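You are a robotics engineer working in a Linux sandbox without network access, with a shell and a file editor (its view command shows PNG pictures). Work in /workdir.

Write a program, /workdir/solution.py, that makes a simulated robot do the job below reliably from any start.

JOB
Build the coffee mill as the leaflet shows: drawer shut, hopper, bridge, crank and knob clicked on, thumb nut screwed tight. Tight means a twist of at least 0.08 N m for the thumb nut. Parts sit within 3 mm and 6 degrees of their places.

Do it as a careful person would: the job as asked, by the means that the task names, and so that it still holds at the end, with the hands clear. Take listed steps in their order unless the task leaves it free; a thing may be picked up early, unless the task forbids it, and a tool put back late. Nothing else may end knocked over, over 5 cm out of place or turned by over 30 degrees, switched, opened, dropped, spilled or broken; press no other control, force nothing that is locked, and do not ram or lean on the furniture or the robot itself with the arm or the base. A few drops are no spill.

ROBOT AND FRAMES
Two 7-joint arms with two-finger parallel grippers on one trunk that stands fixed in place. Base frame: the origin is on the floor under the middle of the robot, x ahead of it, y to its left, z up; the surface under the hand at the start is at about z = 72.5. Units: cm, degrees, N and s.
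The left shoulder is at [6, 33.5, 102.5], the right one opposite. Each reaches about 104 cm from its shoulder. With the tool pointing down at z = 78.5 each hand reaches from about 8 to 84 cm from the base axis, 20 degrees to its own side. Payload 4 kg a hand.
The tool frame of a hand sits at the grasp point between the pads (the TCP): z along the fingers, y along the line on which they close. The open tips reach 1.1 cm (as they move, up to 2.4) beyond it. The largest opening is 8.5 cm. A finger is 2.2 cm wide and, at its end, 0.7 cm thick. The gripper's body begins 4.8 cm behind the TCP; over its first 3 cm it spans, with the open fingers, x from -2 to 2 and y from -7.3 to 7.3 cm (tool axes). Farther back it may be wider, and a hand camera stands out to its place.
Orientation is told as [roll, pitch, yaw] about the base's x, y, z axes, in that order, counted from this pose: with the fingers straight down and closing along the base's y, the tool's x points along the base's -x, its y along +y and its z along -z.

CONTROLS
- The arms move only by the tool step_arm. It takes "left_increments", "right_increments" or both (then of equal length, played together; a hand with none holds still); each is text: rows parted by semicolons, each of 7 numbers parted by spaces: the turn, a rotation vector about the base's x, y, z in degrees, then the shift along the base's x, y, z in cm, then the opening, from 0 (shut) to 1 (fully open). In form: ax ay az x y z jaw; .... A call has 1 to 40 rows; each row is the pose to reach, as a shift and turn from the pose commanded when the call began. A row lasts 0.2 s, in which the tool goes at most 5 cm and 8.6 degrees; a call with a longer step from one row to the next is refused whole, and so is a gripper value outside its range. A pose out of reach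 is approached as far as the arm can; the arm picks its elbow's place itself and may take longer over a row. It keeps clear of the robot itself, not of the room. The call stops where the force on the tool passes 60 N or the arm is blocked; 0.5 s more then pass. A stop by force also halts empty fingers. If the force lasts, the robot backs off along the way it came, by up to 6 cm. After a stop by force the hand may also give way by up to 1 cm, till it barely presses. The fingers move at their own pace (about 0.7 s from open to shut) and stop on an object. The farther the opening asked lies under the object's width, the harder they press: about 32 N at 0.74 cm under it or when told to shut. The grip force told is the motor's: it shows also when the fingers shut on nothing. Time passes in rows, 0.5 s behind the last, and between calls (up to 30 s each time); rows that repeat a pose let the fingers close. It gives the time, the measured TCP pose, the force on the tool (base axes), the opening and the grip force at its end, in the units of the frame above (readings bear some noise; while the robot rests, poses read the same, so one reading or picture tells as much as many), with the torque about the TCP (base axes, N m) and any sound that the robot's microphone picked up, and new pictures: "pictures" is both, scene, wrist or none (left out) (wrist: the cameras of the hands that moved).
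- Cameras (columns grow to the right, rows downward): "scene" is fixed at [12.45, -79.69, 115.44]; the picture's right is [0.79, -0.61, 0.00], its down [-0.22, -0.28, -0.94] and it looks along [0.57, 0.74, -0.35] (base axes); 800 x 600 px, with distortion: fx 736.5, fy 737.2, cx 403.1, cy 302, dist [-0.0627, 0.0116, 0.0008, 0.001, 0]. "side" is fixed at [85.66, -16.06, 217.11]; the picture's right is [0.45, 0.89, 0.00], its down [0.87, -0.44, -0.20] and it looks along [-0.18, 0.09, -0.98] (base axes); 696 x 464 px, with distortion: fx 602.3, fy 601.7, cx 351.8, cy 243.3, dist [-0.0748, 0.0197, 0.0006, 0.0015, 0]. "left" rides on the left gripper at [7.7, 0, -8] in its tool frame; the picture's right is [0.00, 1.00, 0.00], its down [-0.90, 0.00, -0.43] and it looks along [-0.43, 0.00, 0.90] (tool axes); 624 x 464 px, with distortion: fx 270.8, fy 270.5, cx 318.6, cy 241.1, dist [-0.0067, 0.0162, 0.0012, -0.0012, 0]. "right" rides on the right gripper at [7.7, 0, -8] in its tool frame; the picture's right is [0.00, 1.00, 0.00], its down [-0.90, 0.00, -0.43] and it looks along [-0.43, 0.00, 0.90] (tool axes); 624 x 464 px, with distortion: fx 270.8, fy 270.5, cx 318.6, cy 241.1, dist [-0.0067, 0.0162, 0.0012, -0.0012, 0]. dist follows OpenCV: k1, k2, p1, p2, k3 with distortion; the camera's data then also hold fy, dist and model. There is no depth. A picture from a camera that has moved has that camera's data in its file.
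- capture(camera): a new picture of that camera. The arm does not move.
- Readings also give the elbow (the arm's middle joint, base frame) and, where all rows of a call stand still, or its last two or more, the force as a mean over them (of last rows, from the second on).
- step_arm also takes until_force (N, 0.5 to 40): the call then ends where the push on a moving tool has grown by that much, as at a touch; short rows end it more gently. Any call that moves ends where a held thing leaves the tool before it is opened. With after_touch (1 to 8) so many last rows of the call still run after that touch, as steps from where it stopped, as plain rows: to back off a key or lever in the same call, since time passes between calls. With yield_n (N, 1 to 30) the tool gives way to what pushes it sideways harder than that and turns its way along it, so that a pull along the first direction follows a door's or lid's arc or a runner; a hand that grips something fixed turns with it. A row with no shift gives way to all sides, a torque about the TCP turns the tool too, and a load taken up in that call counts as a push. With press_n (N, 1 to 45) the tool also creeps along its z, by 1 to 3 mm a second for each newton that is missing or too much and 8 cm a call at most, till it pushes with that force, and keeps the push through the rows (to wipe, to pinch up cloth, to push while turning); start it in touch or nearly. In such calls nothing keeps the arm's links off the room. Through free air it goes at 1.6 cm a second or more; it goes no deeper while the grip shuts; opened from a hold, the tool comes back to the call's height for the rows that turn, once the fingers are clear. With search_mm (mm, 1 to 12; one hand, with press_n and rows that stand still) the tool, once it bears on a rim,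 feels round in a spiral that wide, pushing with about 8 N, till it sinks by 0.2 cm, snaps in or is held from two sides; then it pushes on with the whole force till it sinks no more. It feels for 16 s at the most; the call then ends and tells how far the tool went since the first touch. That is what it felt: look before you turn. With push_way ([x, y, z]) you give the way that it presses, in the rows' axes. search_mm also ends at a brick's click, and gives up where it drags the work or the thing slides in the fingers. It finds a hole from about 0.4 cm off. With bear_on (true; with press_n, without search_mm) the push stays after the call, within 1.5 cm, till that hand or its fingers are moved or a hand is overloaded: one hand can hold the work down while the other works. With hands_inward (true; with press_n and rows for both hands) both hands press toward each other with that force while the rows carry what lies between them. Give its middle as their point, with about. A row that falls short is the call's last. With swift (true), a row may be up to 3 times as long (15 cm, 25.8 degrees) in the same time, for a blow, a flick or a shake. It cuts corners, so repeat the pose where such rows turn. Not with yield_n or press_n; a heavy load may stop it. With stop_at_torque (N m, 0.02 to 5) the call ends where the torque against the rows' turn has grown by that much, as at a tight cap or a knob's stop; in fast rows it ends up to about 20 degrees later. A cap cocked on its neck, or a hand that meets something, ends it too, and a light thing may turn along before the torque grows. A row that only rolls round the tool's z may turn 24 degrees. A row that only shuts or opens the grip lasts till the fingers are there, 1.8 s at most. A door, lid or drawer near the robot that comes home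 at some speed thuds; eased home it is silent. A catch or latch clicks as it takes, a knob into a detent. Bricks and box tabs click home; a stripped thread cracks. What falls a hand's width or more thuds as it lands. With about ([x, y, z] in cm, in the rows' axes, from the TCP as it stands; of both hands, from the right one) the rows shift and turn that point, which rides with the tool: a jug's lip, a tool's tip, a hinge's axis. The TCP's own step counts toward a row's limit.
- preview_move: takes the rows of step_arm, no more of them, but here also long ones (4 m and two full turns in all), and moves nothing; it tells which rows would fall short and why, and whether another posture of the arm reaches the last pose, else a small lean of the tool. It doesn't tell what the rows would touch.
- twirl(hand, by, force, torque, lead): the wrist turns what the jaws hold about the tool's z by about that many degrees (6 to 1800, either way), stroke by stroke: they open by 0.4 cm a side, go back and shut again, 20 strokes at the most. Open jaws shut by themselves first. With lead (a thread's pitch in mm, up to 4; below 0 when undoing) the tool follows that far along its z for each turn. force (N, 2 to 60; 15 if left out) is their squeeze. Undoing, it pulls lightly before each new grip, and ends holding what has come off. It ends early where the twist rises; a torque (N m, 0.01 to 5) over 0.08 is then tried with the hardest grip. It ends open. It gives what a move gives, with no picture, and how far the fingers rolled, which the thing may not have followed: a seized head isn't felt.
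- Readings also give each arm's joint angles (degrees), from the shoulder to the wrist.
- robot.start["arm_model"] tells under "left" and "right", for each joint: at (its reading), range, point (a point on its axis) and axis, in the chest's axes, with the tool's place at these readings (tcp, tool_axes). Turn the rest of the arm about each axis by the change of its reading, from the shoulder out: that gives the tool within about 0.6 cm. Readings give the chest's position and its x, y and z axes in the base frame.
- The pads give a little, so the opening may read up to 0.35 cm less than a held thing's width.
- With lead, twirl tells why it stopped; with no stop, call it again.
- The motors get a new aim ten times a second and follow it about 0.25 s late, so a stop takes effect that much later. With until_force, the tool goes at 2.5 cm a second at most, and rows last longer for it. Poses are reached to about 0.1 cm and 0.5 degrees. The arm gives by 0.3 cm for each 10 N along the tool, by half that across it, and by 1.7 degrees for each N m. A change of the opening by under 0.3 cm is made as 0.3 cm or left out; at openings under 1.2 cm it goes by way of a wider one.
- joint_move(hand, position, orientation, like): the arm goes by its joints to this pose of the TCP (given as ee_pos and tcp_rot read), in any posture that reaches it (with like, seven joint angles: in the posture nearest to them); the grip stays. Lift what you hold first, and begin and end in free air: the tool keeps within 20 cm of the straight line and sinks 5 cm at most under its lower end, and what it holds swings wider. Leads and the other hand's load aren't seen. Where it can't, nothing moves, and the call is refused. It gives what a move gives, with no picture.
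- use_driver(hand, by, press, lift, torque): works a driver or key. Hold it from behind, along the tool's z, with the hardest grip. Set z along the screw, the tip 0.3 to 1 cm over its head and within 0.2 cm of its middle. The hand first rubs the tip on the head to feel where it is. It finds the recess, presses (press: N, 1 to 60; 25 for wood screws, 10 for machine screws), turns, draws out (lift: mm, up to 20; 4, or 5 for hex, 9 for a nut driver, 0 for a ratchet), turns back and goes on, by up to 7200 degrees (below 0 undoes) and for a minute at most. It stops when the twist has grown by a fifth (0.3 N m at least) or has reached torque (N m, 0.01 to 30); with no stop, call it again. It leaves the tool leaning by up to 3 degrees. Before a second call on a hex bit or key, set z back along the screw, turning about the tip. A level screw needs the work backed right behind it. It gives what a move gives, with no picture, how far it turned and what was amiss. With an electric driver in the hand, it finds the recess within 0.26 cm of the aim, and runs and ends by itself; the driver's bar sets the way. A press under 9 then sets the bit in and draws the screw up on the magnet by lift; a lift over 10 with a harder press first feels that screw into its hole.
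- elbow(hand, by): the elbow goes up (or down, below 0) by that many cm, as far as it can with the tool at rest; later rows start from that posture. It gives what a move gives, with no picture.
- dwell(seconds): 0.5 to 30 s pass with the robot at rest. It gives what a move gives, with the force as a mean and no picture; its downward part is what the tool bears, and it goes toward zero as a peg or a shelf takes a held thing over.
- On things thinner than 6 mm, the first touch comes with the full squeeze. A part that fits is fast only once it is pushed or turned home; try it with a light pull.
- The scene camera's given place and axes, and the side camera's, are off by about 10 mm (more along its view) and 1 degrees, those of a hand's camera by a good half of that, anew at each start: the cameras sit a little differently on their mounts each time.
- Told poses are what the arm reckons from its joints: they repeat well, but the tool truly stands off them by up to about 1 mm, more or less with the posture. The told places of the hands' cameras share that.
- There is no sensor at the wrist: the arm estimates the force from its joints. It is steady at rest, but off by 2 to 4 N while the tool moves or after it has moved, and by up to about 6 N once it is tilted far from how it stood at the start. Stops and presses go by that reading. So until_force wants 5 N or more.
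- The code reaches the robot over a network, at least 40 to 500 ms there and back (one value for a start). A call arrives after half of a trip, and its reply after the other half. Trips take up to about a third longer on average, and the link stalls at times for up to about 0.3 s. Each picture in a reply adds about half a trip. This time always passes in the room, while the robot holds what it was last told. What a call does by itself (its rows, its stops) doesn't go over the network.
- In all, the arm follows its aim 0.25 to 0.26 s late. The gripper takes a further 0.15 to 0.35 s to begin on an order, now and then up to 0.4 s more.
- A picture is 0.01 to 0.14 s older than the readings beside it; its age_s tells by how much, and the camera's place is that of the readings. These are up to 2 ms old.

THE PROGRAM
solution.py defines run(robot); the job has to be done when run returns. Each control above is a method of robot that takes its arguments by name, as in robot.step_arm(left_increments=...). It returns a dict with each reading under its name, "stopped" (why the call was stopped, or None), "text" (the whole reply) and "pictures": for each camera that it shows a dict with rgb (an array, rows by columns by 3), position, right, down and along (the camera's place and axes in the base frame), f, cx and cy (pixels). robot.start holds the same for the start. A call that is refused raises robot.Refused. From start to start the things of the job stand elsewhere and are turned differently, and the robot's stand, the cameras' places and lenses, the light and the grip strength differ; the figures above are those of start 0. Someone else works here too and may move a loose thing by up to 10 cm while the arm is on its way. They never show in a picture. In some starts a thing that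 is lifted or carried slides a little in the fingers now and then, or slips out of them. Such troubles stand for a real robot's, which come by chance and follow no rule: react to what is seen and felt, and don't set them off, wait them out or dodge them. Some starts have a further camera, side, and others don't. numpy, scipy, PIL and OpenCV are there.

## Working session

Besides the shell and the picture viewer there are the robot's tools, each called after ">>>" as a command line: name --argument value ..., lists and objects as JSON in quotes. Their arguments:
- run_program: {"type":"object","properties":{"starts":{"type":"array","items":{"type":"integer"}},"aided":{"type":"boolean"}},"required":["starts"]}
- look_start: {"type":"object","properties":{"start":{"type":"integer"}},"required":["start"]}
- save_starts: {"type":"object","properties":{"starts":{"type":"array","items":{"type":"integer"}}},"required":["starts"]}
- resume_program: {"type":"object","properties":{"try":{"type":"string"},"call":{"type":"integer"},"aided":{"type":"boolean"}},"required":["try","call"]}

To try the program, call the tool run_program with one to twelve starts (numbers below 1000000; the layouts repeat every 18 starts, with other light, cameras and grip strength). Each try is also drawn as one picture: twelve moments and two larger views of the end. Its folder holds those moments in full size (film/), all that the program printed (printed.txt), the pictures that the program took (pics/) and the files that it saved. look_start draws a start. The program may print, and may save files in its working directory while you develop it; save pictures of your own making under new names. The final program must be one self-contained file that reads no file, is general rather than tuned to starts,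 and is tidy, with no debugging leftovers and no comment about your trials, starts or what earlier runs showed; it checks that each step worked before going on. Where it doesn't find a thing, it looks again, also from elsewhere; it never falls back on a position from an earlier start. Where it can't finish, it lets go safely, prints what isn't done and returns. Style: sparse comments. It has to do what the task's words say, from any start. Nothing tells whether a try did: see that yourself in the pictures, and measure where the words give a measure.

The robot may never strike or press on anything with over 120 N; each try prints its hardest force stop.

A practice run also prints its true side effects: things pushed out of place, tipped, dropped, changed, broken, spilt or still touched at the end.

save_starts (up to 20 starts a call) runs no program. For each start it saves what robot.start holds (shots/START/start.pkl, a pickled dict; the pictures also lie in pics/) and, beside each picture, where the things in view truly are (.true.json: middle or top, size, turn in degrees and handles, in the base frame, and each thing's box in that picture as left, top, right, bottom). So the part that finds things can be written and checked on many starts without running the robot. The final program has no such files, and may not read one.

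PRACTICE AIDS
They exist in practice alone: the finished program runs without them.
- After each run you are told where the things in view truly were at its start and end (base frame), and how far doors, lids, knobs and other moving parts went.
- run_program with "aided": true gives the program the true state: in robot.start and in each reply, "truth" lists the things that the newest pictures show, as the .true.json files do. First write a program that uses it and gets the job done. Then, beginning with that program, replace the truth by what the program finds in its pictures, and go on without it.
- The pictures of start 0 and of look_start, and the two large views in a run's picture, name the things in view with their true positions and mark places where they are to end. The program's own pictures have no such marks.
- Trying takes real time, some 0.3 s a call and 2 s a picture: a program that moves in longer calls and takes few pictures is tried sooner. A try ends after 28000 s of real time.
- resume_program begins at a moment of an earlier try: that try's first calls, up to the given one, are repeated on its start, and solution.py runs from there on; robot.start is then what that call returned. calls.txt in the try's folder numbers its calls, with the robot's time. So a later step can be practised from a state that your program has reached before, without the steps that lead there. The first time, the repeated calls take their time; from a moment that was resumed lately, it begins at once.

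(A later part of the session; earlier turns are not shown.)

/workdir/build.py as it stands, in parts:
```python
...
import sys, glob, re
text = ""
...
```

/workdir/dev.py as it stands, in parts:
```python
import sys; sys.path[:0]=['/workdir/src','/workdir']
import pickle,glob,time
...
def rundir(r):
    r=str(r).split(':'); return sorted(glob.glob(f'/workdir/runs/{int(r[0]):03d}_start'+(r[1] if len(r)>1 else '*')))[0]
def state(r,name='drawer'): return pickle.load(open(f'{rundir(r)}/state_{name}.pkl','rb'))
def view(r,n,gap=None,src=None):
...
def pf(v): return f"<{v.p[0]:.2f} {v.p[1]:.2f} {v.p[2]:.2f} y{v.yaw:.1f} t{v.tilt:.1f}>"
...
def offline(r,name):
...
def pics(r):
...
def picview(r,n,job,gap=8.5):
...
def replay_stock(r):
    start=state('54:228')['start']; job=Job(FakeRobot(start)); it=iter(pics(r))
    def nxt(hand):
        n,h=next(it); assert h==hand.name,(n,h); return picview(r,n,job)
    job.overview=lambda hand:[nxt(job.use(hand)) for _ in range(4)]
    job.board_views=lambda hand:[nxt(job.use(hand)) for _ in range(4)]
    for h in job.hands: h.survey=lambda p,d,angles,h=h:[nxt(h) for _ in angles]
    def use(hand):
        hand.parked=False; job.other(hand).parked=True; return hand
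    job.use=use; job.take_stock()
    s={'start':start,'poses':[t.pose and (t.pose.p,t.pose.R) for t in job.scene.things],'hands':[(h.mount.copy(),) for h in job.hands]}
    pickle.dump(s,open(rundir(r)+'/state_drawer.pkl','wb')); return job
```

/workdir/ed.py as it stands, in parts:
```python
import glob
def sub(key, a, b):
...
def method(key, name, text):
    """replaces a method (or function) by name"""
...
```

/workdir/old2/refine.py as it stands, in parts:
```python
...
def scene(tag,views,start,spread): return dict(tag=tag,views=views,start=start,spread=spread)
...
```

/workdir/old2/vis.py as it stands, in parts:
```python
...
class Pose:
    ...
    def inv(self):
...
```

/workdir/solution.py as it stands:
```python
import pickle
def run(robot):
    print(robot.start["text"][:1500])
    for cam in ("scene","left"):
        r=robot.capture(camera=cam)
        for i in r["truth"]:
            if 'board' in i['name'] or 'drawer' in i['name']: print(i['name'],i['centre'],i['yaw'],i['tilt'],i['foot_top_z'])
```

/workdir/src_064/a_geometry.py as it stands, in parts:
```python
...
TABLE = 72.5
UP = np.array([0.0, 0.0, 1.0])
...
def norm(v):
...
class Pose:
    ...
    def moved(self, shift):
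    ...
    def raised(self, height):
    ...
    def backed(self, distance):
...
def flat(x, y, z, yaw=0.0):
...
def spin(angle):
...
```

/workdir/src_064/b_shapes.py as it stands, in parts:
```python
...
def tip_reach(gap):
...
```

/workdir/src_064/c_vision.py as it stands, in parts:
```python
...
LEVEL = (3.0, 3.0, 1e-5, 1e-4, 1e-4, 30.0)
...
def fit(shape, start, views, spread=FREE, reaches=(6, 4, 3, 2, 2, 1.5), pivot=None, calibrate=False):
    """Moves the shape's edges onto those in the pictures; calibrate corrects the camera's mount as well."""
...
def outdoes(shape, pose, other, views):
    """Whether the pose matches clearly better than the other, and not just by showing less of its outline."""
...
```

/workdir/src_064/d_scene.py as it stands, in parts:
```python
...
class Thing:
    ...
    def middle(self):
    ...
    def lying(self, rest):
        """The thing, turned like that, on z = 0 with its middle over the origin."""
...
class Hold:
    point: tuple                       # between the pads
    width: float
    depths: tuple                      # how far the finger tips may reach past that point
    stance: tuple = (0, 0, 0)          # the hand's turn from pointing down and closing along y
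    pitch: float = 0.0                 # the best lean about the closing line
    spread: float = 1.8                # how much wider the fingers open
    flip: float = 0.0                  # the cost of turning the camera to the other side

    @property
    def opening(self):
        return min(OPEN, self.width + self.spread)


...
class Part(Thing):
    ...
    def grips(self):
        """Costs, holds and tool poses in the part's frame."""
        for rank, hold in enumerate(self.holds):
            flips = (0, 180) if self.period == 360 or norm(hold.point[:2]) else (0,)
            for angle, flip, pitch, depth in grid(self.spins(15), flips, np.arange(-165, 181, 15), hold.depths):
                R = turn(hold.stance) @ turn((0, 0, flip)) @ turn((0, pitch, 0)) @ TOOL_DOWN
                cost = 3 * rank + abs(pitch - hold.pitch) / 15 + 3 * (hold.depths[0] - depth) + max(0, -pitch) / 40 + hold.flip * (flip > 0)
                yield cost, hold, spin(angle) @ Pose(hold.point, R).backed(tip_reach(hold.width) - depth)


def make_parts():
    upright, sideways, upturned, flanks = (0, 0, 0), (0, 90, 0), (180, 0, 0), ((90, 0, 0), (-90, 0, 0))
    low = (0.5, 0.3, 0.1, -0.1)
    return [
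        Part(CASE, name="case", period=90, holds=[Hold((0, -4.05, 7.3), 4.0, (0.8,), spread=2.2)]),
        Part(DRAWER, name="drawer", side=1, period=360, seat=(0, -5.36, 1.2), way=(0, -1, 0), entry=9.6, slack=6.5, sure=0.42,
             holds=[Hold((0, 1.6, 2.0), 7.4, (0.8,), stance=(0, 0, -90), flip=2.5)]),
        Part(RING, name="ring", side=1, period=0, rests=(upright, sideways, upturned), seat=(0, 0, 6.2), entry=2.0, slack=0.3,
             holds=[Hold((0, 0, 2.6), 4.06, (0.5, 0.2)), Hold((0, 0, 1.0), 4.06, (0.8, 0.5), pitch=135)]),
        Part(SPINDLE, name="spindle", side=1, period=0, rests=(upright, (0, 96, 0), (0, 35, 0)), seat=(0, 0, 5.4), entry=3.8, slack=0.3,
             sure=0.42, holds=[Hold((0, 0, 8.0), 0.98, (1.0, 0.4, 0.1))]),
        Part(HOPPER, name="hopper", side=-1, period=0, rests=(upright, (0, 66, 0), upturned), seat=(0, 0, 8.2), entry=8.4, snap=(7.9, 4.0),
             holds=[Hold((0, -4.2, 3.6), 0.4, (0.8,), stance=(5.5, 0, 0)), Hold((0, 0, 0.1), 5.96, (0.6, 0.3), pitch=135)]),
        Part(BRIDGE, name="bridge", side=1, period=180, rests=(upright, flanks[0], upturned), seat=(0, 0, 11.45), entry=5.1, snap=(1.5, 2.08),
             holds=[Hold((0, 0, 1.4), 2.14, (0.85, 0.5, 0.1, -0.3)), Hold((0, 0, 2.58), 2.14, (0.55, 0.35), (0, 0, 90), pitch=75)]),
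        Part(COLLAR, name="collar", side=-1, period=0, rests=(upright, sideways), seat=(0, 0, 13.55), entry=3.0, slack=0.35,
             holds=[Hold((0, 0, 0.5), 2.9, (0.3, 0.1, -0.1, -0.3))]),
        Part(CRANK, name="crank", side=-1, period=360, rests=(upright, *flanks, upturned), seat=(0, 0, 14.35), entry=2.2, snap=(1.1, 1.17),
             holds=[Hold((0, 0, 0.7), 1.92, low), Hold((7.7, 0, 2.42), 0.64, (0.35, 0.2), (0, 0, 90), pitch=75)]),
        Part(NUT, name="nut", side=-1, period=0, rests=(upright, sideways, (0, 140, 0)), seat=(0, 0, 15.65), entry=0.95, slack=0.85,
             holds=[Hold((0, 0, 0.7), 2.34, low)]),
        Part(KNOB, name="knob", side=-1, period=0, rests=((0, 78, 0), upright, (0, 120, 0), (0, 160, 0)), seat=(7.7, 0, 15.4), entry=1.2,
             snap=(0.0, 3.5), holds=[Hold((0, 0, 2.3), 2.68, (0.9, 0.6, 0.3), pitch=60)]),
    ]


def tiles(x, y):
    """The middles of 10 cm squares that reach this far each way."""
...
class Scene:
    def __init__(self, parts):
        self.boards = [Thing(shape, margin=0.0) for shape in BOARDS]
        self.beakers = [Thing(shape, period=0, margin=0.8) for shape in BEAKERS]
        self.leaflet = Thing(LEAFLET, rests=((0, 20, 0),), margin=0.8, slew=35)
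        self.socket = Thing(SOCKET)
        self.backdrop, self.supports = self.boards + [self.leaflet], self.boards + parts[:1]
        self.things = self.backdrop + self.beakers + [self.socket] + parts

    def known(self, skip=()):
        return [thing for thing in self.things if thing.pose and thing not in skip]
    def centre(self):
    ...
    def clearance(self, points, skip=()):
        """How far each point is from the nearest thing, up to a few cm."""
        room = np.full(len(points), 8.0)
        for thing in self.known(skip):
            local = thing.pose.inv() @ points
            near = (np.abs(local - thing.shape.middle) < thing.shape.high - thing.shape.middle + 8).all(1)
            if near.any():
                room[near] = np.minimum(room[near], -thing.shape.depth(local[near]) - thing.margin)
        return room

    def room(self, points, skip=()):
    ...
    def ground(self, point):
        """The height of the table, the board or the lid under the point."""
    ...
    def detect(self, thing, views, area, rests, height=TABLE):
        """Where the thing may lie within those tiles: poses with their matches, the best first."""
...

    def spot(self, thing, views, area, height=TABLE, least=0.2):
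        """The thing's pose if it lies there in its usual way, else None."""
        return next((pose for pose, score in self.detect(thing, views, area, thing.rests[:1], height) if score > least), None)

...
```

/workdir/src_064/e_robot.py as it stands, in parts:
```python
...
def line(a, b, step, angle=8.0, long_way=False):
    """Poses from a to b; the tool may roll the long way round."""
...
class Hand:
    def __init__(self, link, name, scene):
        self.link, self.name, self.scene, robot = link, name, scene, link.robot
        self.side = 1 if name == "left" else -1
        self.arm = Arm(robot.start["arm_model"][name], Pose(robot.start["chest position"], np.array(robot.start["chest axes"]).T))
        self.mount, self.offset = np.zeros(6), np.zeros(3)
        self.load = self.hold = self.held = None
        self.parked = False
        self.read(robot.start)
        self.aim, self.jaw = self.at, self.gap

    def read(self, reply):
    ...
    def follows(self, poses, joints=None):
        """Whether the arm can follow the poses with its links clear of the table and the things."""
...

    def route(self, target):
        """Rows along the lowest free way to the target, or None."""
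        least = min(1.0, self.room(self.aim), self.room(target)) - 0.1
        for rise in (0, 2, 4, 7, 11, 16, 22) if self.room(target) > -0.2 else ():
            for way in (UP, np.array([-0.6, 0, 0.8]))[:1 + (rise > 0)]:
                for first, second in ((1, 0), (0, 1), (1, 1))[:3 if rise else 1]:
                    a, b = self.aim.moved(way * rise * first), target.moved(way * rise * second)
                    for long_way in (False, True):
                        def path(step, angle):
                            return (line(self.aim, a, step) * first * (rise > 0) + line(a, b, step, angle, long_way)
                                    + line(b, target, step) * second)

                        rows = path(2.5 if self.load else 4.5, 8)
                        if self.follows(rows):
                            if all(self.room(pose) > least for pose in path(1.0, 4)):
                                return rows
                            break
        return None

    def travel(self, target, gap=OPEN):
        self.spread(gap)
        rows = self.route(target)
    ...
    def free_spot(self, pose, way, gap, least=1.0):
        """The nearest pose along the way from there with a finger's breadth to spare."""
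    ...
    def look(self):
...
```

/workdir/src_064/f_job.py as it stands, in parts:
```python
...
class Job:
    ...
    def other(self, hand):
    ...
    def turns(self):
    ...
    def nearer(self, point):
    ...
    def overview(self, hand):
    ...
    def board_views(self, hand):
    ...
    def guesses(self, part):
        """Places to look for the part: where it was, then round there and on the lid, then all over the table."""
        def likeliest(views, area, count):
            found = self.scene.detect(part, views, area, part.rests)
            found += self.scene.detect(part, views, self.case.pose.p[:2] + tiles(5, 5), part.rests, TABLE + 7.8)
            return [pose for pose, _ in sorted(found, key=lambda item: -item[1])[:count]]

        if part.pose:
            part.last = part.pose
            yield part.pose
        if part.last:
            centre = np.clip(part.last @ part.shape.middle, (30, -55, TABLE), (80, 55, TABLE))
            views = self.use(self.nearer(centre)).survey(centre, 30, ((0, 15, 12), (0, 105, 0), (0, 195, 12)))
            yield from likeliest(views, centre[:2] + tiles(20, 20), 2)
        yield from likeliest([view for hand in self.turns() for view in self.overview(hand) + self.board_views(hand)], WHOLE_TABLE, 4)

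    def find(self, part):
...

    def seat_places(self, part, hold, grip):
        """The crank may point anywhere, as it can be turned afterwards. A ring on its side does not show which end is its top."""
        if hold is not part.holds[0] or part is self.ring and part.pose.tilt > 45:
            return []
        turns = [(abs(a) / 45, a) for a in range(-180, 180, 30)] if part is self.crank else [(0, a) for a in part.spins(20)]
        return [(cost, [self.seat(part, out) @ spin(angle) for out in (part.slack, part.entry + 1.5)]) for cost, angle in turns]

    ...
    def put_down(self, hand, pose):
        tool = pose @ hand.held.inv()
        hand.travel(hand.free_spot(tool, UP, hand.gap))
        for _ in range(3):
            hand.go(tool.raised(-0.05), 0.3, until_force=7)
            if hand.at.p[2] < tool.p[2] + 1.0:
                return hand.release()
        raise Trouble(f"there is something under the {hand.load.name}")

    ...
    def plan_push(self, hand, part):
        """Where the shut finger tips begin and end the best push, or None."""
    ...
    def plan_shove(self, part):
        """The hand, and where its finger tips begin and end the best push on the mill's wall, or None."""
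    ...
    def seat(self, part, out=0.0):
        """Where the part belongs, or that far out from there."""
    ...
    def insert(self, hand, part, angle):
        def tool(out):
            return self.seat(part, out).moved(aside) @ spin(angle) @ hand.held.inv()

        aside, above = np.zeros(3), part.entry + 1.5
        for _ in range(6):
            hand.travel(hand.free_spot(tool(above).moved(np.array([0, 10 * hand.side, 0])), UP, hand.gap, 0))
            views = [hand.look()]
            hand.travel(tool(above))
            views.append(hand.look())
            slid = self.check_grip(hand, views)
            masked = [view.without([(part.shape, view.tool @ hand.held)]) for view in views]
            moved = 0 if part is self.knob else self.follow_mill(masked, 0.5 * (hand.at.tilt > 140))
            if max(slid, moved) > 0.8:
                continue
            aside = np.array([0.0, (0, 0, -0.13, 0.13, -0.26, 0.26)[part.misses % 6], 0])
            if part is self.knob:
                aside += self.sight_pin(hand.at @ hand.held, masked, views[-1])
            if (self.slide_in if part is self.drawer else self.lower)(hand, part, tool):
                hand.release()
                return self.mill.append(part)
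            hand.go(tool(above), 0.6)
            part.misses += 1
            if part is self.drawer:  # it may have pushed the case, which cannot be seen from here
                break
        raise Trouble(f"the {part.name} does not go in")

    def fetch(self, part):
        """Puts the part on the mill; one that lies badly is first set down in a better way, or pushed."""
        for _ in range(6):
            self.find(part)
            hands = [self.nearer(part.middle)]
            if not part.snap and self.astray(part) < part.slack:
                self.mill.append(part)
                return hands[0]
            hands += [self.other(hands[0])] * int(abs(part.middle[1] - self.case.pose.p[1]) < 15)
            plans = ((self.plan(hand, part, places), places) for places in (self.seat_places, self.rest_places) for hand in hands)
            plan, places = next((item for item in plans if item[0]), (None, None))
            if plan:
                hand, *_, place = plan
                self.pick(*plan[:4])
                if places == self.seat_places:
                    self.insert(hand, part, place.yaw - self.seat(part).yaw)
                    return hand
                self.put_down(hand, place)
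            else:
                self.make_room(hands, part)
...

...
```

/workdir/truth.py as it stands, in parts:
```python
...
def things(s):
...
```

```bash
cd /workdir && python - <<'E'
from ed import *
sub('d','''    flip: float = 0.0                  # the cost of turning the camera to the other side
''','''    flip: float = 0.0                  # the cost of turning the camera to the other side
    corner: float = 0.0                # how far a leaning hand may shift to grip with the pads' lower corners
''')
sub('d','''                cost = 3 * rank + abs(pitch - hold.pitch) / 15 + 3 * (hold.depths[0] - depth) + max(0, -pitch) / 40 + hold.flip * (flip > 0)
                yield cost, hold, spin(angle) @ Pose(hold.point, R).backed(tip_reach(hold.width) - depth)
''','''                cost = 3 * rank + abs(pitch - hold.pitch) / 15 + 3 * (hold.depths[0] - depth) + max(0, -pitch) / 40 + hold.flip * (flip > 0)
                grip = spin(angle) @ Pose(hold.point, R).backed(tip_reach(hold.width) - depth)
                yield cost, hold, grip
                if hold.corner and pitch % 180 and depth > 0.15:
                    yield cost + 0.7, hold, grip @ Pose((np.copysign(hold.corner, R[2, 0]), 0, 0))
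''')
sub('d','''    low = (0.5, 0.3, 0.1, -0.1)
''','''    low = (0.5, 0.3, 0.1)
''')
sub('d','Hold((0, 0, 0.5), 2.9, (0.3, 0.1, -0.1, -0.3))','Hold((0, 0, 0.5), 2.9, (0.3, 0.2), corner=0.75)')
sub('d','Hold((0, 0, 0.7), 1.92, low)','Hold((0, 0, 0.7), 1.92, low, corner=0.65)')
sub('d','Hold((0, 0, 0.7), 2.34, low)','Hold((0, 0, 0.7), 2.34, low, corner=0.65)')
method('e','route','''    def route(self, target):
        """Rows along the lowest free way to the target, or None. Where it can, it leaves room for a load to slide down."""
        least = min(1.0, self.room(self.aim), self.room(target)) - 0.1
        sags = (2, 0) if self.load and norm((target.p - self.aim.p)[:2]) > 2 else (0,)
        for sag, rise in itertools.product(sags, (0, 2, 4, 7, 11, 16, 22)) if self.room(target) > -0.2 else ():
            for way in (UP, np.array([-0.6, 0, 0.8]))[:1 + (rise > 0)]:
                for first, second in ((1, 0), (0, 1), (1, 1))[:3 if rise else 1]:
                    a, b = self.aim.moved(way * rise * first), target.moved(way * rise * second)
                    for long_way in (False, True):
                        def path(step, angle):
                            return (line(self.aim, a, step) * first * (rise > 0) + line(a, b, step, angle, long_way)
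                                    + line(b, target, step) * second)

                        rows = path(2.5 if self.load else 4.5, 8)
                        if self.follows(rows):
                            lowered = line(a.raised(-sag), b.raised(-sag), 1.0, 4, long_way) if sag else []
                            if all(self.room(pose) > least for pose in lowered + path(1.0, 4)):
                                return rows
                            break
        return None
''')
sub('f','hand.travel(hand.free_spot(tool, UP, hand.gap))\n        for _ in range(3):','hand.travel(hand.free_spot(tool, UP, hand.gap, 2.5))\n        for _ in range(3):')
sub('f','''            hand.travel(hand.free_spot(tool(above).moved(np.array([0, 10 * hand.side, 0])), UP, hand.gap, 0))
            views = [hand.look()]
            hand.travel(tool(above))
''','''            lookout = tool(above).raised(2 * (part is self.drawer))
            hand.travel(hand.free_spot(lookout.moved(np.array([0, 10 * hand.side, 0])), UP, hand.gap, 0))
            views = [hand.look()]
            hand.travel(lookout)
''')
sub('f','''        yield from likeliest([view for hand in self.turns() for view in self.overview(hand) + self.board_views(hand)], WHOLE_TABLE, 4)
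''','''        views = [view for hand in self.turns() for view in self.overview(hand) + self.board_views(hand)]
        self.scene.follow_boards(views)
        yield from likeliest(views, WHOLE_TABLE, 4)
''')
sub('d','''    def spot(self, thing''','''    def follow_boards(self, views):
        for board in self.boards:
            for pose, _ in self.detect(board, views, board.pose.p[:2] + tiles(10, 10), board.rests)[:1]:
                pose = fit(board.shape, flat(*pose.p[:2], TABLE, pose.yaw), views, LEVEL, (12, 8, 5, 3, 2))
                board.pose = pose if outdoes(board.shape, pose, board.pose, views) else board.pose

    def spot(self, thing''')
E
grep -n "def outdoes" -A8 src/c_vision.py; sed -n 140,170p src/b_shapes.py; cat an_reach.py
```

```text
197:def outdoes(shape, pose, other, views):
198-    """Whether the pose matches clearly better than the other, and not just by showing less of its outline."""
199-    return (match(shape, pose, views) > match(shape, other, views) + 0.08
200-            and support(shape, pose, views)[0] > 1.08 * support(shape, other, views)[0])
201-
202-
203-def best_fit(shape, starts, views, spread=FREE, pivot=None):
204-    """The best of the fits from several starting poses, and its match."""
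205-    rough = [fit(shape, start, views, spread, (5, 4, 3), pivot) for start in starts]

LID = Shape(GLOSSY_WALNUT, 0.3, Block((-5.92, 5.92), (-5.92, 5.92), (6.15, 8.2)))
CASE = Shape(WALNUT, 0.4, *LID.solids, Block((-5.4, 5.4), (-5.4, 5.4), (1.1, 6.2)), Block((-6.5, 6.5), (-5.85, 6.5), (0.0, 1.2)),
             Block((-3.77, 3.77), (-5.4, 4.5), (1.2, 5.2), cut=(0, -1, 0)), tube(0, 2.18, 6.2, 8.2, cut=(0, 0, 1)))
PULL = Shape(BRASS, 0.15, Lathe([(0, 0.7), (0.4, 0.7), (0.4, 1.5), (1.0, 1.85), (1.0, 2.55), (0.7, 2.9), (0, 2.9)],
                                Pose((0, 0, 2.2), turn((90, 0, 0)))))
DRAWER = Shape(BEECH, 0.35, Block((-3.7, 3.7), (-0.1, 8.8), (0.0, 3.72)), Block((-3.3, 3.3), (-0.05, 8.8), (0.38, 3.72), cut=(0, 0.6, 0.6)),
               Block((-3.35, 3.35), (8.78, 9.2), (0.2, 3.54)), Block((-4.34, 4.34), (-0.76, -0.06), (0.0, 4.35)), *PULL.solids)
RING = Shape(STEEL, 0.2, Lathe([(1.44, 0), (1.82, 0), (2.03, 0.21), (2.03, 3.0), (1.62, 3.0)]))
SPINDLE = Shape(STEEL, 0.2, Lathe([(0, 0), (0.2, 0), (0.33, 0.15), (0.33, 0.95), (1.25, 0.95), (1.25, 1.65), (0.55, 3.5), (0.49, 3.5),
                                   (0.49, 8.9), (0.37, 8.9), (0.37, 10.2), (0.29, 10.2), (0.29, 11.0), (0.19, 11.15), (0, 11.15)]))
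HOPPER = Shape(BRASS, 0.3, Lathe([(2.12, 0), (2.98, 0), (2.98, 0.21), (2.5, 0.26), (2.5, 1.1), (2.95, 1.4), (3.61, 1.9), (4.1, 2.5),
                                  (4.34, 3.2), (4.43, 4.0), (4.25, 4.0), (4.12, 3.2), (3.85, 2.55), (3.36, 2.0), (2.12, 1.24)]))
BRIDGE = Shape(IRON, 0.2, tube(0.63, 1.07, 0.74, 2.08),
               Block((-4.91, -0.8), (-0.68, 0.68), (0.76, 1.18)), Block((0.8, 4.91), (-0.68, 0.68), (0.76, 1.18)),
               Block((-4.91, -4.56), (-0.68, 0.68), (0, 0.86)), Block((4.56, 4.91), (-0.68, 0.68), (0, 0.86)))
COLLAR = Shape(BRASS, 0.15, tube(0.63, 1.45, 0, 0.8))
CRANK = Shape(IRON, 0.2, tube(0.48, 0.96, 0, 1.17), Block((0.7, 7.3), (-0.57, 0.57), (0.38, 0.8)), tube(0, 0.78, 0.07, 1.02, 7.7),
              Lathe([(0, 0.8), (0.32, 0.8), (0.32, 2.08), (0.22, 2.2), (0, 2.2)], Pose((7.7, 0, 0))))
NUT = Shape(BRASS, 0.15, Lathe([(0.33, 0), (1.17, 0), (1.17, 1.14), (0.87, 1.14), (0.8, 1.44), (0.47, 1.7), (0, 1.8), (0, 0.9), (0.33, 0.9)]))
KNOB = Shape(BEECH, 0.15, Lathe([(0.42, 0), (0.86, 0), (0.86, 1.4), (1.13, 1.7), (1.31, 2.05), (1.34, 2.5), (1.2, 2.9), (0.9, 3.25),
                                 (0.45, 3.44), (0, 3.5), (0, 1.3), (0.42, 1.3)]))
BOARDS = [Shape(colour, 1.0, Block((-11, 11), (-15, 15), (0, 0.8))) for colour in (CREAM, GREEN)]
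BEAKERS = [Shape(colour, 0.4, Lathe([(0, 0), (2.5, 0), (2.87, 8.8), (2.62, 8.8), (2.3, 0.5), (0, 0.5)])) for colour in PLASTICS]
LEAFLET = Shape(PAPER, 1.0, Block((0, 0.3), (-21, 21), (0, 28.1)))
SOCKET = Shape(CREAM, 0.3, tube(0.4, 1.5, -0.2, 0.8))
SHAFT, TIP, PIN = SPINDLE.piece(2, 3.6, 12), SPINDLE.piece(2, 9.05, 12), CRANK.piece(0, 5.5, 9)
LABEL, BESIDE_LABEL = (grid(across, [-6.0], (6.7, 7.1, 7.5)) for across in (span(2.2, 0.4), (-5.2, -4.6, -4, -3.4, 3.4, 4, 4.6, 5.2)))

OPEN = 8.5
CAMERA = Pose((7.7, 0.0, -8.02), turn((0, -25.5, 0)) @ turn((0, 0, 90)))
from dev import *
r,name=sys.argv[1],sys.argv[2]; N=int(sys.argv[3]); rng=np.random.default_rng(int(sys.argv[4]) if len(sys.argv)>4 else 0)
job,s=offline(r,'state_'+name); part=getattr(job,name); sc=job.scene; c=job.case.pose
res=[];t0=time.time()
while len(res)<N:
    rest=part.rests[rng.integers(min(2,len(part.rests)))]
    xy=rng.uniform(-12,12,2); p=c@(*xy,0)
    if max(abs(xy))<6.5: continue
    pose=flat(*p[:2],sc.ground((*p[:2],TABLE+.5)),rng.uniform(0,360))@part.lying(rest)
    pts=pose@part.shape.points[::3]
    if sc.room(pts+0.1*UP,[part]).min()<-0.1 or sc.clearance(pts,[t for t in sc.things if t not in job.mill]).min()>1.2: continue
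    part.pose=pose; t=time.time()
    hands=[job.nearer(part.middle)]; hands+=[job.other(hands[0])]*int(abs(part.middle[1]-c.p[1])<15)
    kind=next((k for k,pl in (('seat',job.seat_places),('rest',job.rest_places)) for h in hands if job.plan(h,part,pl)),None)
    if not kind: kind=next((f'push{i}' for i,h in enumerate(hands) if job.plan_push(h,part)),'NONE')
    res.append(kind)
    if kind not in('seat',): print(kind,xy.round(1),rest,round(time.time()-t,1),flush=True)
print(name,{k:res.count(k) for k in set(res)},round(time.time()-t0))
```

```bash
cd /workdir && nproc && python - <<'E'
from ed import *
sub('d','Hold((0, 0, 1.4), 2.14, (0.85, 0.5, 0.1, -0.3)), Hold','Hold((0, 0, 1.4), 2.14, (0.85, 0.5, 0.2), corner=0.6), Hold')
E
cat > an_near.py <<'E'
import sys
if sys.argv[5]!='src': sys.path[:0]=['/workdir/'+sys.argv[5]]; import f_job
from dev import *
r,name,mode,N=sys.argv[1],sys.argv[2],sys.argv[3],int(sys.argv[4]); rng=np.random.default_rng(0)
job,s=offline(r,'state_drawer'); part=getattr(job,name); sc=job.scene
job.case.pose=flat(*sc.centre()+(1,0),72.5,-90)
k=job.parts.index(part); job.mill=job.parts[:k]
for p in job.mill[1:]: p.pose=job.seat(p)
home=part.middle.copy(); res=[];t0=time.time()
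while len(res)<N:
    rest=part.rests[rng.integers(len(part.rests))] if mode!='beaker0' else part.rests[0]
    if mode.startswith('beaker'): b=sc.beakers[rng.integers(2)]; p=b.pose.p+(*rng.uniform((-9,0),(9,9)),0)
    elif mode=='mill': p=job.case.pose@(*rng.uniform(-13,13,2),0)
    else: p=home+(*rng.uniform(-10,10,2),0)
    pose=flat(*p[:2],sc.ground((*p[:2],TABLE+.5)),rng.uniform(0,360))@part.lying(rest)
    pts=pose@part.shape.points[::3]
    if sc.room(pts+0.1*UP,[part]).min()<-0.1: continue
    if mode.startswith('beaker') and not 0<sc.clearance(pts,[t for t in sc.things if t not in sc.beakers]).min()<3: continue
    if mode=='mill' and sc.clearance(pts,[t for t in sc.things if t not in job.mill]).min()>3: continue
    part.pose=pose; t=time.time()
    hands=[job.nearer(part.middle)]; hands+=[job.other(hands[0])]*int(abs(part.middle[1]-job.case.pose.p[1])<15)
    kind,plan=next(((k,q) for k,pl in (('seat',job.seat_places),('rest',job.rest_places)) for h in hands if (q:=job.plan(h,part,pl))),(None,None))
    if plan:
        q=plan[3].inv()@np.array(plan[2].point); depth=tip_reach(plan[2].width)-q[2]
        kind+=('-corner' if abs(q[0])>0.3 else '')+('-shallow' if depth<0.05 else '')
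    if not kind: kind=next(('push' for i,h in enumerate(hands) if job.plan_push(h,part)),None) or ('shove' if job.plan_shove(part) else 'NONE')
    res.append(kind)
    if kind=='NONE' and len(sys.argv)>6: print(p.round(1),rest,round(time.time()-t,1),flush=True)
print(sys.argv[5],name,mode,{k:res.count(k) for k in sorted(set(res))},round(time.time()-t0))
E
export OMP_NUM_THREADS=1; (for v in src_064 src; do for a in "collar beaker0" "nut beaker0" ; do echo "64:504 $a 20 $v"; done; done) | timeout 500 xargs -P 4 -L1 python an_near.py
```

```text
2
src_064 collar beaker0 {'NONE': 6, 'push': 1, 'seat': 9, 'seat-shallow': 4} 186
src collar beaker0 {'NONE': 8, 'rest-corner': 1, 'seat-corner': 11} 191
src nut beaker0 {'NONE': 6, 'push': 1, 'rest-corner': 1, 'seat': 11, 'seat-corner': 1} 201
src_064 nut beaker0 {'NONE': 6, 'push': 2, 'seat': 11, 'seat-shallow': 1} 202
```

```bash
cd /workdir && cat > an504c.py <<'E'
from dev import *
r='64:504'
job,s=offline(r,'state_drawer')
job.case.pose=flat(62.5,-0.8,72.5,-90)
job.mill=job.parts[:6]
for p in job.mill[1:]: p.pose=job.seat(p)
c=job.collar; hand=job.right
for at in ((76.53,-47.88),(77.41,-47.67),(76.89,-48.52),(77.78,-49.24),(78.3,-51)):
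    c.pose=flat(*at,72.5); t=time.time()
    kind,plan=next(((k,q) for k,pl in (('seat',job.seat_places),('rest',job.rest_places)) if (q:=job.plan(hand,c,pl))),(None,None))
    if plan:
        q=plan[3].inv()@np.array(plan[2].point); print(at,kind,pf(c.pose@plan[3]),q[0],tip_reach(2.9)-q[2],pf(plan[4]),round(time.time()-t,1))
    else: print(at,None,round(time.time()-t,1))
E
OMP_NUM_THREADS=1 python an504c.py & OMP_NUM_THREADS=1 timeout 100 python an_near.py 64:504 collar beaker0 12 src v; wait
```

```text
(76.53, -47.88) seat <76.34 -47.55 75.16 y120.0 t150.0> -0.7500000000000002 0.2999999999999998 <62.50 -0.80 86.40 y150.0 t0.0> 0.9
(77.41, -47.67) seat <77.22 -47.34 75.16 y120.0 t150.0> -0.7500000000000002 0.2999999999999998 <62.50 -0.80 86.40 y150.0 t0.0> 0.7
(76.89, -48.52) seat <76.68 -48.15 75.24 y120.0 t150.0> -0.75 0.20000000000000018 <62.50 -0.80 86.40 y150.0 t0.0> 0.9
(77.78, -49.24) None 2.8
(78.3, -51) None 2.8
[ 76.9 -48.9  72.3] (0, 0, 0) 9.5
[ 79.  -52.5  72.3] (0, 0, 0) 5.6
[ 88.6 -48.1  72.3] (0, 0, 0) 10.1
[ 78.  -48.3  72.3] (0, 0, 0) 9.4
[ 91.5 -48.9  72.3] (0, 0, 0) 9.7
src collar beaker0 {'NONE': 5, 'rest-corner': 1, 'seat-corner': 6} 55
```

```bash
cd /workdir && python - <<'E'
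from ed import *
sub('d','''        self.things = self.backdrop + self.beakers + [self.socket] + parts
''','''        self.things = self.backdrop + self.beakers + [self.socket] + parts
        self.caution = 1.0  # the share of their margins that things are given
''')
sub('d','- thing.margin)','- thing.margin * self.caution)')
sub('f','''            plans = ((self.plan(hand, part, places), places) for places in (self.seat_places, self.rest_places) for hand in hands)
            plan, places = next((item for item in plans if item[0]), (None, None))
            if plan:
''','''            plan, places = self.plan_any(hands, part)
            if plan:
''')
sub('f','''    def seat_places(self''','''    def plan_any(self, hands, part):
        """A plan that ends at the seat, or else on a free spot; failing both, one that goes closer to other things."""
        for self.scene.caution, places, hand in itertools.product((1.0, 0.2), (self.seat_places, self.rest_places), hands):
            if plan := self.plan(hand, part, places):
                return plan, places
        return None, None

    def seat_places(self''')
s=open('an_near.py').read()
s=s.replace("kind,plan=next(((k,q) for k,pl in (('seat',job.seat_places),('rest',job.rest_places)) for h in hands if (q:=job.plan(h,part,pl))),(None,None))","plan,pl=job.plan_any(hands,part); kind=pl and pl.__name__[:4]+('-tight' if sc.caution<1 else '')")
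s=s.replace("while len(res)<N:\n","while len(res)<N:\n    sc.caution=1\n").replace("not 0<sc.clear","not 1.2<sc.clear")
open('an_near.py','w').write(s)
E
export OMP_NUM_THREADS=1; (for a in "collar beaker0" "knob beaker0" "nut beaker0" "crank beaker0"; do echo "64:504 $a 14 src v"; done) | timeout 400 xargs -P 2 -L1 python an_near.py
```

```text
[ 92.1 -48.6  72.3] (0, 0, 0) 14.4
src collar beaker0 {'NONE': 1, 'rest-corner': 1, 'seat': 1, 'seat-corner': 10, 'seat-tight-corner': 1} 35
src knob beaker0 {'push': 3, 'rest': 1, 'rest-tight': 1, 'seat': 4, 'seat-tight': 5} 47
[ 91.5 -48.9  72.3] (0, 0, 0) 15.3
[ 92.1 -48.6  72.3] (0, 0, 0) 8.7
src crank beaker0 {'NONE': 1, 'push': 3, 'rest': 7, 'seat': 3} 30
[ 92.1 -48.6  72.3] (0, 0, 0) 16.4
src nut beaker0 {'NONE': 2, 'rest-corner': 1, 'seat': 8, 'seat-corner': 1, 'seat-tight-corner': 2} 56
```

```bash
cd /workdir && python - <<'E'
from ed import *
sub('f','''        for self.scene.caution, places, hand in itertools.product((1.0, 0.2), (self.seat_places, self.rest_places), hands):
            if plan''','''        for caution, places, hand in itertools.product((1.0, 0.2), (self.seat_places, self.rest_places), hands):
            self.scene.caution = caution
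            if plan''')
E
cat > mkstate.py <<'E'
from dev import *
r,pic,name=sys.argv[1],int(sys.argv[2]),sys.argv[3]; case=eval(sys.argv[4])
caps=[int(l.split()[0]) for l in open(rundir(r)+'/calls.txt') if 'capture' in l]
n=caps[[p for p,_ in pics(r)].index(pic)]
job,s=offline(r,'state_drawer'); k=[p.name for p in job.parts].index(name)
job.case.pose=flat(*case); job.mill=job.parts[:k]
for p in job.mill[1:]: p.pose=job.seat(p)
v=picview(r,pic,job); side=dict(pics(r))[pic]
hands=[]
for h,m in zip(job.hands,s['hands']):
    aim=v.tool if h.name==side else h.aim
    hands.append((m[0],np.zeros(3),h.name!=side,(aim.p,aim.R),float(sys.argv[5]) if h.name==side else 8.5))
st={'n':n,'start':{k:s['start'][k] for k in ("arm_model","chest position","chest axes")},'poses':[t.pose and (t.pose.p,t.pose.R) for t in job.scene.things],'mill':[p.name for p in job.mill],'done':[p.name for p in job.mill[1:]],'hands':hands}
pickle.dump(st,open(rundir(r)+f'/state_{name}.pkl','wb')); print('call',n)
E
python mkstate.py 64:504 286 collar "(62.5,-0.8,72.5,-90)" 4.7; python build.py RESUME=/workdir/runs/064_start504/state_collar.pkl
```

```text
call 248
1835 lines
```

>>> resume_program --try "064_start504" --call 248 --aided true

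```text
start 504: the program ran to its end; ended at 1163 s after 176 calls; force stops 0; side effects: none; picture: runs/066_start504/film.png
truly, at the start (base frame, cm): coffee mill case middle [58.5, -5.7, 76.6], turned 171.0 degrees; grounds drawer middle [53.7, 24.0, 75.5], turned -74.0 degrees; burr ring middle [70.0, 35.1, 74.5], turned -121.0 degrees; burr spindle middle [72.8, 17.2, 79.1], turned -91.0 degrees; notched collar middle [78.0, -41.5, 72.9], turned -75.0 degrees; bean hopper middle [75.0, -22.3, 75.3], turned -28.0 degrees; bearing bridge middle [72.8, 26.4, 74.3], turned -20.0 degrees; mill crank middle [51.0, -31.3, 74.4], turned 162.0 degrees; thumb nut middle [52.5, -40.1, 73.8], turned -23.0 degrees; crank knob middle [79.8, -34.6, 73.7], turned 26.0 degrees; green prep board middle [61.5, -29.9, 72.9], turned -104.0 degrees; cream prep board middle [62.9, 22.9, 73.4], turned -91.0 degrees
truly, at the end (base frame, cm): coffee mill case middle [62.8, -0.8, 76.6], turned -90.0 degrees; grounds drawer middle [60.1, -0.8, 75.9], turned -90.0 degrees; burr ring middle [62.5, -0.8, 80.2], turned -97.0 degrees; burr spindle middle [62.5, -0.8, 83.5], turned -51.0 degrees; notched collar middle [62.5, -0.8, 86.5], turned 102.0 degrees; bean hopper middle [62.5, -0.8, 82.7], turned 66.0 degrees; bearing bridge middle [62.5, -0.8, 85.1], turned -90.0 degrees; mill crank middle [62.4, -4.7, 88.0], turned -90.0 degrees; thumb nut middle [62.4, -0.9, 89.1], turned -8.0 degrees; crank knob middle [62.4, -8.7, 89.6], turned 69.0 degrees; green prep board middle [61.5, -29.9, 72.9], turned -104.0 degrees
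The coffee mill is built.
calls 424 t 1162.6 cpu 22
```

```bash
cd /workdir && grep -n "pick right collar" -B8 -A42 runs/066_start504/log.txt | grep -v ELBOW | cut -c1-200
```

```text
32-        best_fit <75.95 -47.75 73.97 y161.1 t89.7> 0.41
33-        best_fit <75.16 -47.59 73.97 y-25.0 t90.2> 0.39
34-      < inspect [<76.52 -47.87 72.50 y16.0 t0.0> 0.73] pose <78.20 -41.40 72.59 y7.6 t1.6> cpu 1.1
35-    < find  pose <76.52 -47.87 72.50 y16.0 t0.0> ERR [0.12, 0.03, 0.0] tilt 0/0 cpu 2.8
36-    > plan_any [right] collar
37-      > plan right collar seat_places
38-      < plan [right collar H2.9 <0.00 0.38 2.66 y90.0 t150.0> <62.50 -0.80 86.40 y-170.0 t0.0>] pose <76.52 -47.87 72.50 y16.0 t0.0> cpu 0.6
39-    < plan_any [[right collar H2.9 <0.00 0.38 2.66 y90.0 t150.0> <62.50 -0.80 86.40 y-170.0 t0.0>] seat_places] pose <76.52 -47.87 72.50 y16.0 t0.0> cpu 0.6
40:    > pick right collar H2.9 <0.00 0.38 2.66 y90.0 t150.0>
41-      #264 step_arm right 1  t=633.1 [70.9, -46.79, 85.04] [0.9, -14.9, -15.2] F [1.9, 1.9, 1.1] gap 4.72 
42-      #265 step_arm right 21  t=638.3 [74.32, -45.7, 81.19] [20.8, 10.9, 179.8] F [1.1, 2.5, 1.1] gap 4.72 
43-      #266 step_arm right 10  t=641.2 [75.73, -45.19, 79.5] [0.0, 29.9, 106.2] F [1.4, 2.3, 0.7] gap 4.72 
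44-      #267 capture right t=None
45-      #268 step_arm right 7 [('until_force', 8)] t=645.1 [76.41, -47.7, 75.14] [0.0, 29.9, 106.3] F [2.5, 2.7, 0.9] gap 4.72 
46-      #269 step_arm right 1  t=647.1 [76.42, -47.68, 75.28] [-0.1, 29.9, 105.8] F [1.4, 3.6, 3.7] gap 2.85 
47-      #270 step_arm right 13  t=650.6 [76.44, -47.65, 84.19] [0.0, 29.9, 105.8] F [2.4, 2.0, -1.7] gap 2.85 
48-    < pick  pose <76.52 -47.87 72.50 y16.0 t0.0> cpu 0.2
49-    > insert right collar -80.00
50-      #271 step_arm right 21  t=655.9 [63.78, -14.51, 92.43] [-6.5, 24.0, -96.5] F [0.0, 0.7, -0.2] gap 2.85 
51-      #272 step_arm right 3  t=657.4 [62.56, -11.34, 93.2] [0.1, 29.9, -80.1] F [0.0, -0.6, 0.1] gap 2.85 
52-      #273 capture right t=None
53-      #274 step_arm right 7  t=660.5 [62.56, -1.36, 93.22] [0.1, 29.9, -80.1] F [0.8, -0.8, 0.4] gap 2.85 
54-      #275 capture right t=None
55-      > check_grip right [V273 V275]
56-        best_fit <-0.15 -0.06 -3.14 y-90.0 t10.9> 0.61
57-      < check_grip 1.55 CG collar moved [-0.37, -0.07, 0.35] turned [0.07, -10.82, 0.04] ERR [0.05, 0.03, -0.32] tilt 11/7 NOM [0.09, 0.19, 0.17] tilt 0/7 cpu 0.4
58-      > follow_mill [V273 V275] 0.50
59-        best_fit <62.57 -0.60 72.50 y-89.0 t0.0> 0.62
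60-      < follow_mill 0.33 case <62.54 -0.70 72.50 y-89.5 t0.0> cpu 0.1
61-      #276 step_arm right 8  t=664.2 [62.78, -11.55, 93.63] [0.0, 40.9, -79.3] F [0.0, -0.8, -0.4] gap 2.85 
62-      #277 capture right t=None
63-      #278 step_arm right 7  t=667.4 [62.72, -1.58, 93.6] [0.0, 40.9, -79.3] F [-0.4, -0.8, -1.4] gap 2.85 
64-      #279 capture right t=None
65-      > check_grip right [V277 V279]
66-        best_fit <-0.76 -0.07 -3.14 y-90.0 t0.5> 0.61
67-      < check_grip 0.04 CG collar moved [0.0, 0.0, 0.0] turned [0.0, 0.0, 0.0] ERR [-0.01, 0.1, -0.36] tilt 0/18 NOM [-0.01, 0.1, -0.36] tilt 0/18 cpu 0.4
68-      > follow_mill [V277 V279] 0.00
69-        best_fit <62.57 -0.62 72.50 y-89.4 t0.0> 0.65
70-      < follow_mill 0.10 case <62.54 -0.70 72.50 y-89.5 t0.0> cpu 0.1
71-      > lower right collar tool
72-        #280 step_arm right 2  t=670.0 [62.82, -1.6, 92.53] [0.2, 40.7, -79.5] F [0.2, -1.0, 0.0] gap 2.85 
73-        #281 step_arm right 19 [('until_force', 7)] t=674.7 [62.78, -1.6, 89.19] [0.2, 40.7, -79.4] F [-1.0, -1.6, 4.0] gap 2.85 
74-      < lower True pose <76.52 -47.87 72.50 y16.0 t0.0> cpu 0.0
75-      #282 step_arm right 1  t=676.7 [62.77, -1.6, 89.19] [0.2, 40.7, -79.5] F [-0.4, -0.8, 0.7] gap 4.1 
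76-      #283 step_arm right 2  t=678.0 [63.05, -2.92, 90.52] [0.3, 40.7, -79.4] F [-0.4, -0.7, 0.3] gap 4.1 
77-    < insert  pose <62.58 -0.73 86.12 y-169.5 t0.1> cpu 1.4
78-  < fetch right pose <62.58 -0.73 86.12 y-169.5 t0.1> cpu 5.0
79-  > measure right collar
80-    #284 step_arm right 1  t=679.8 [63.01, -2.9, 90.5] [0.2, 40.7, -79.4] F [0.3, -1.5, 0.7] gap 8.5 
81-    #285 step_arm right 11  t=683.1 [62.09, -0.77, 96.03] [0.3, 0.1, -15.0] F [1.0, 0.4, 1.0] gap 8.5 
82-    #286 capture right t=None
```

```bash
cd /workdir && python build.py && cp -r src src_067
```

```text
1835 lines
```

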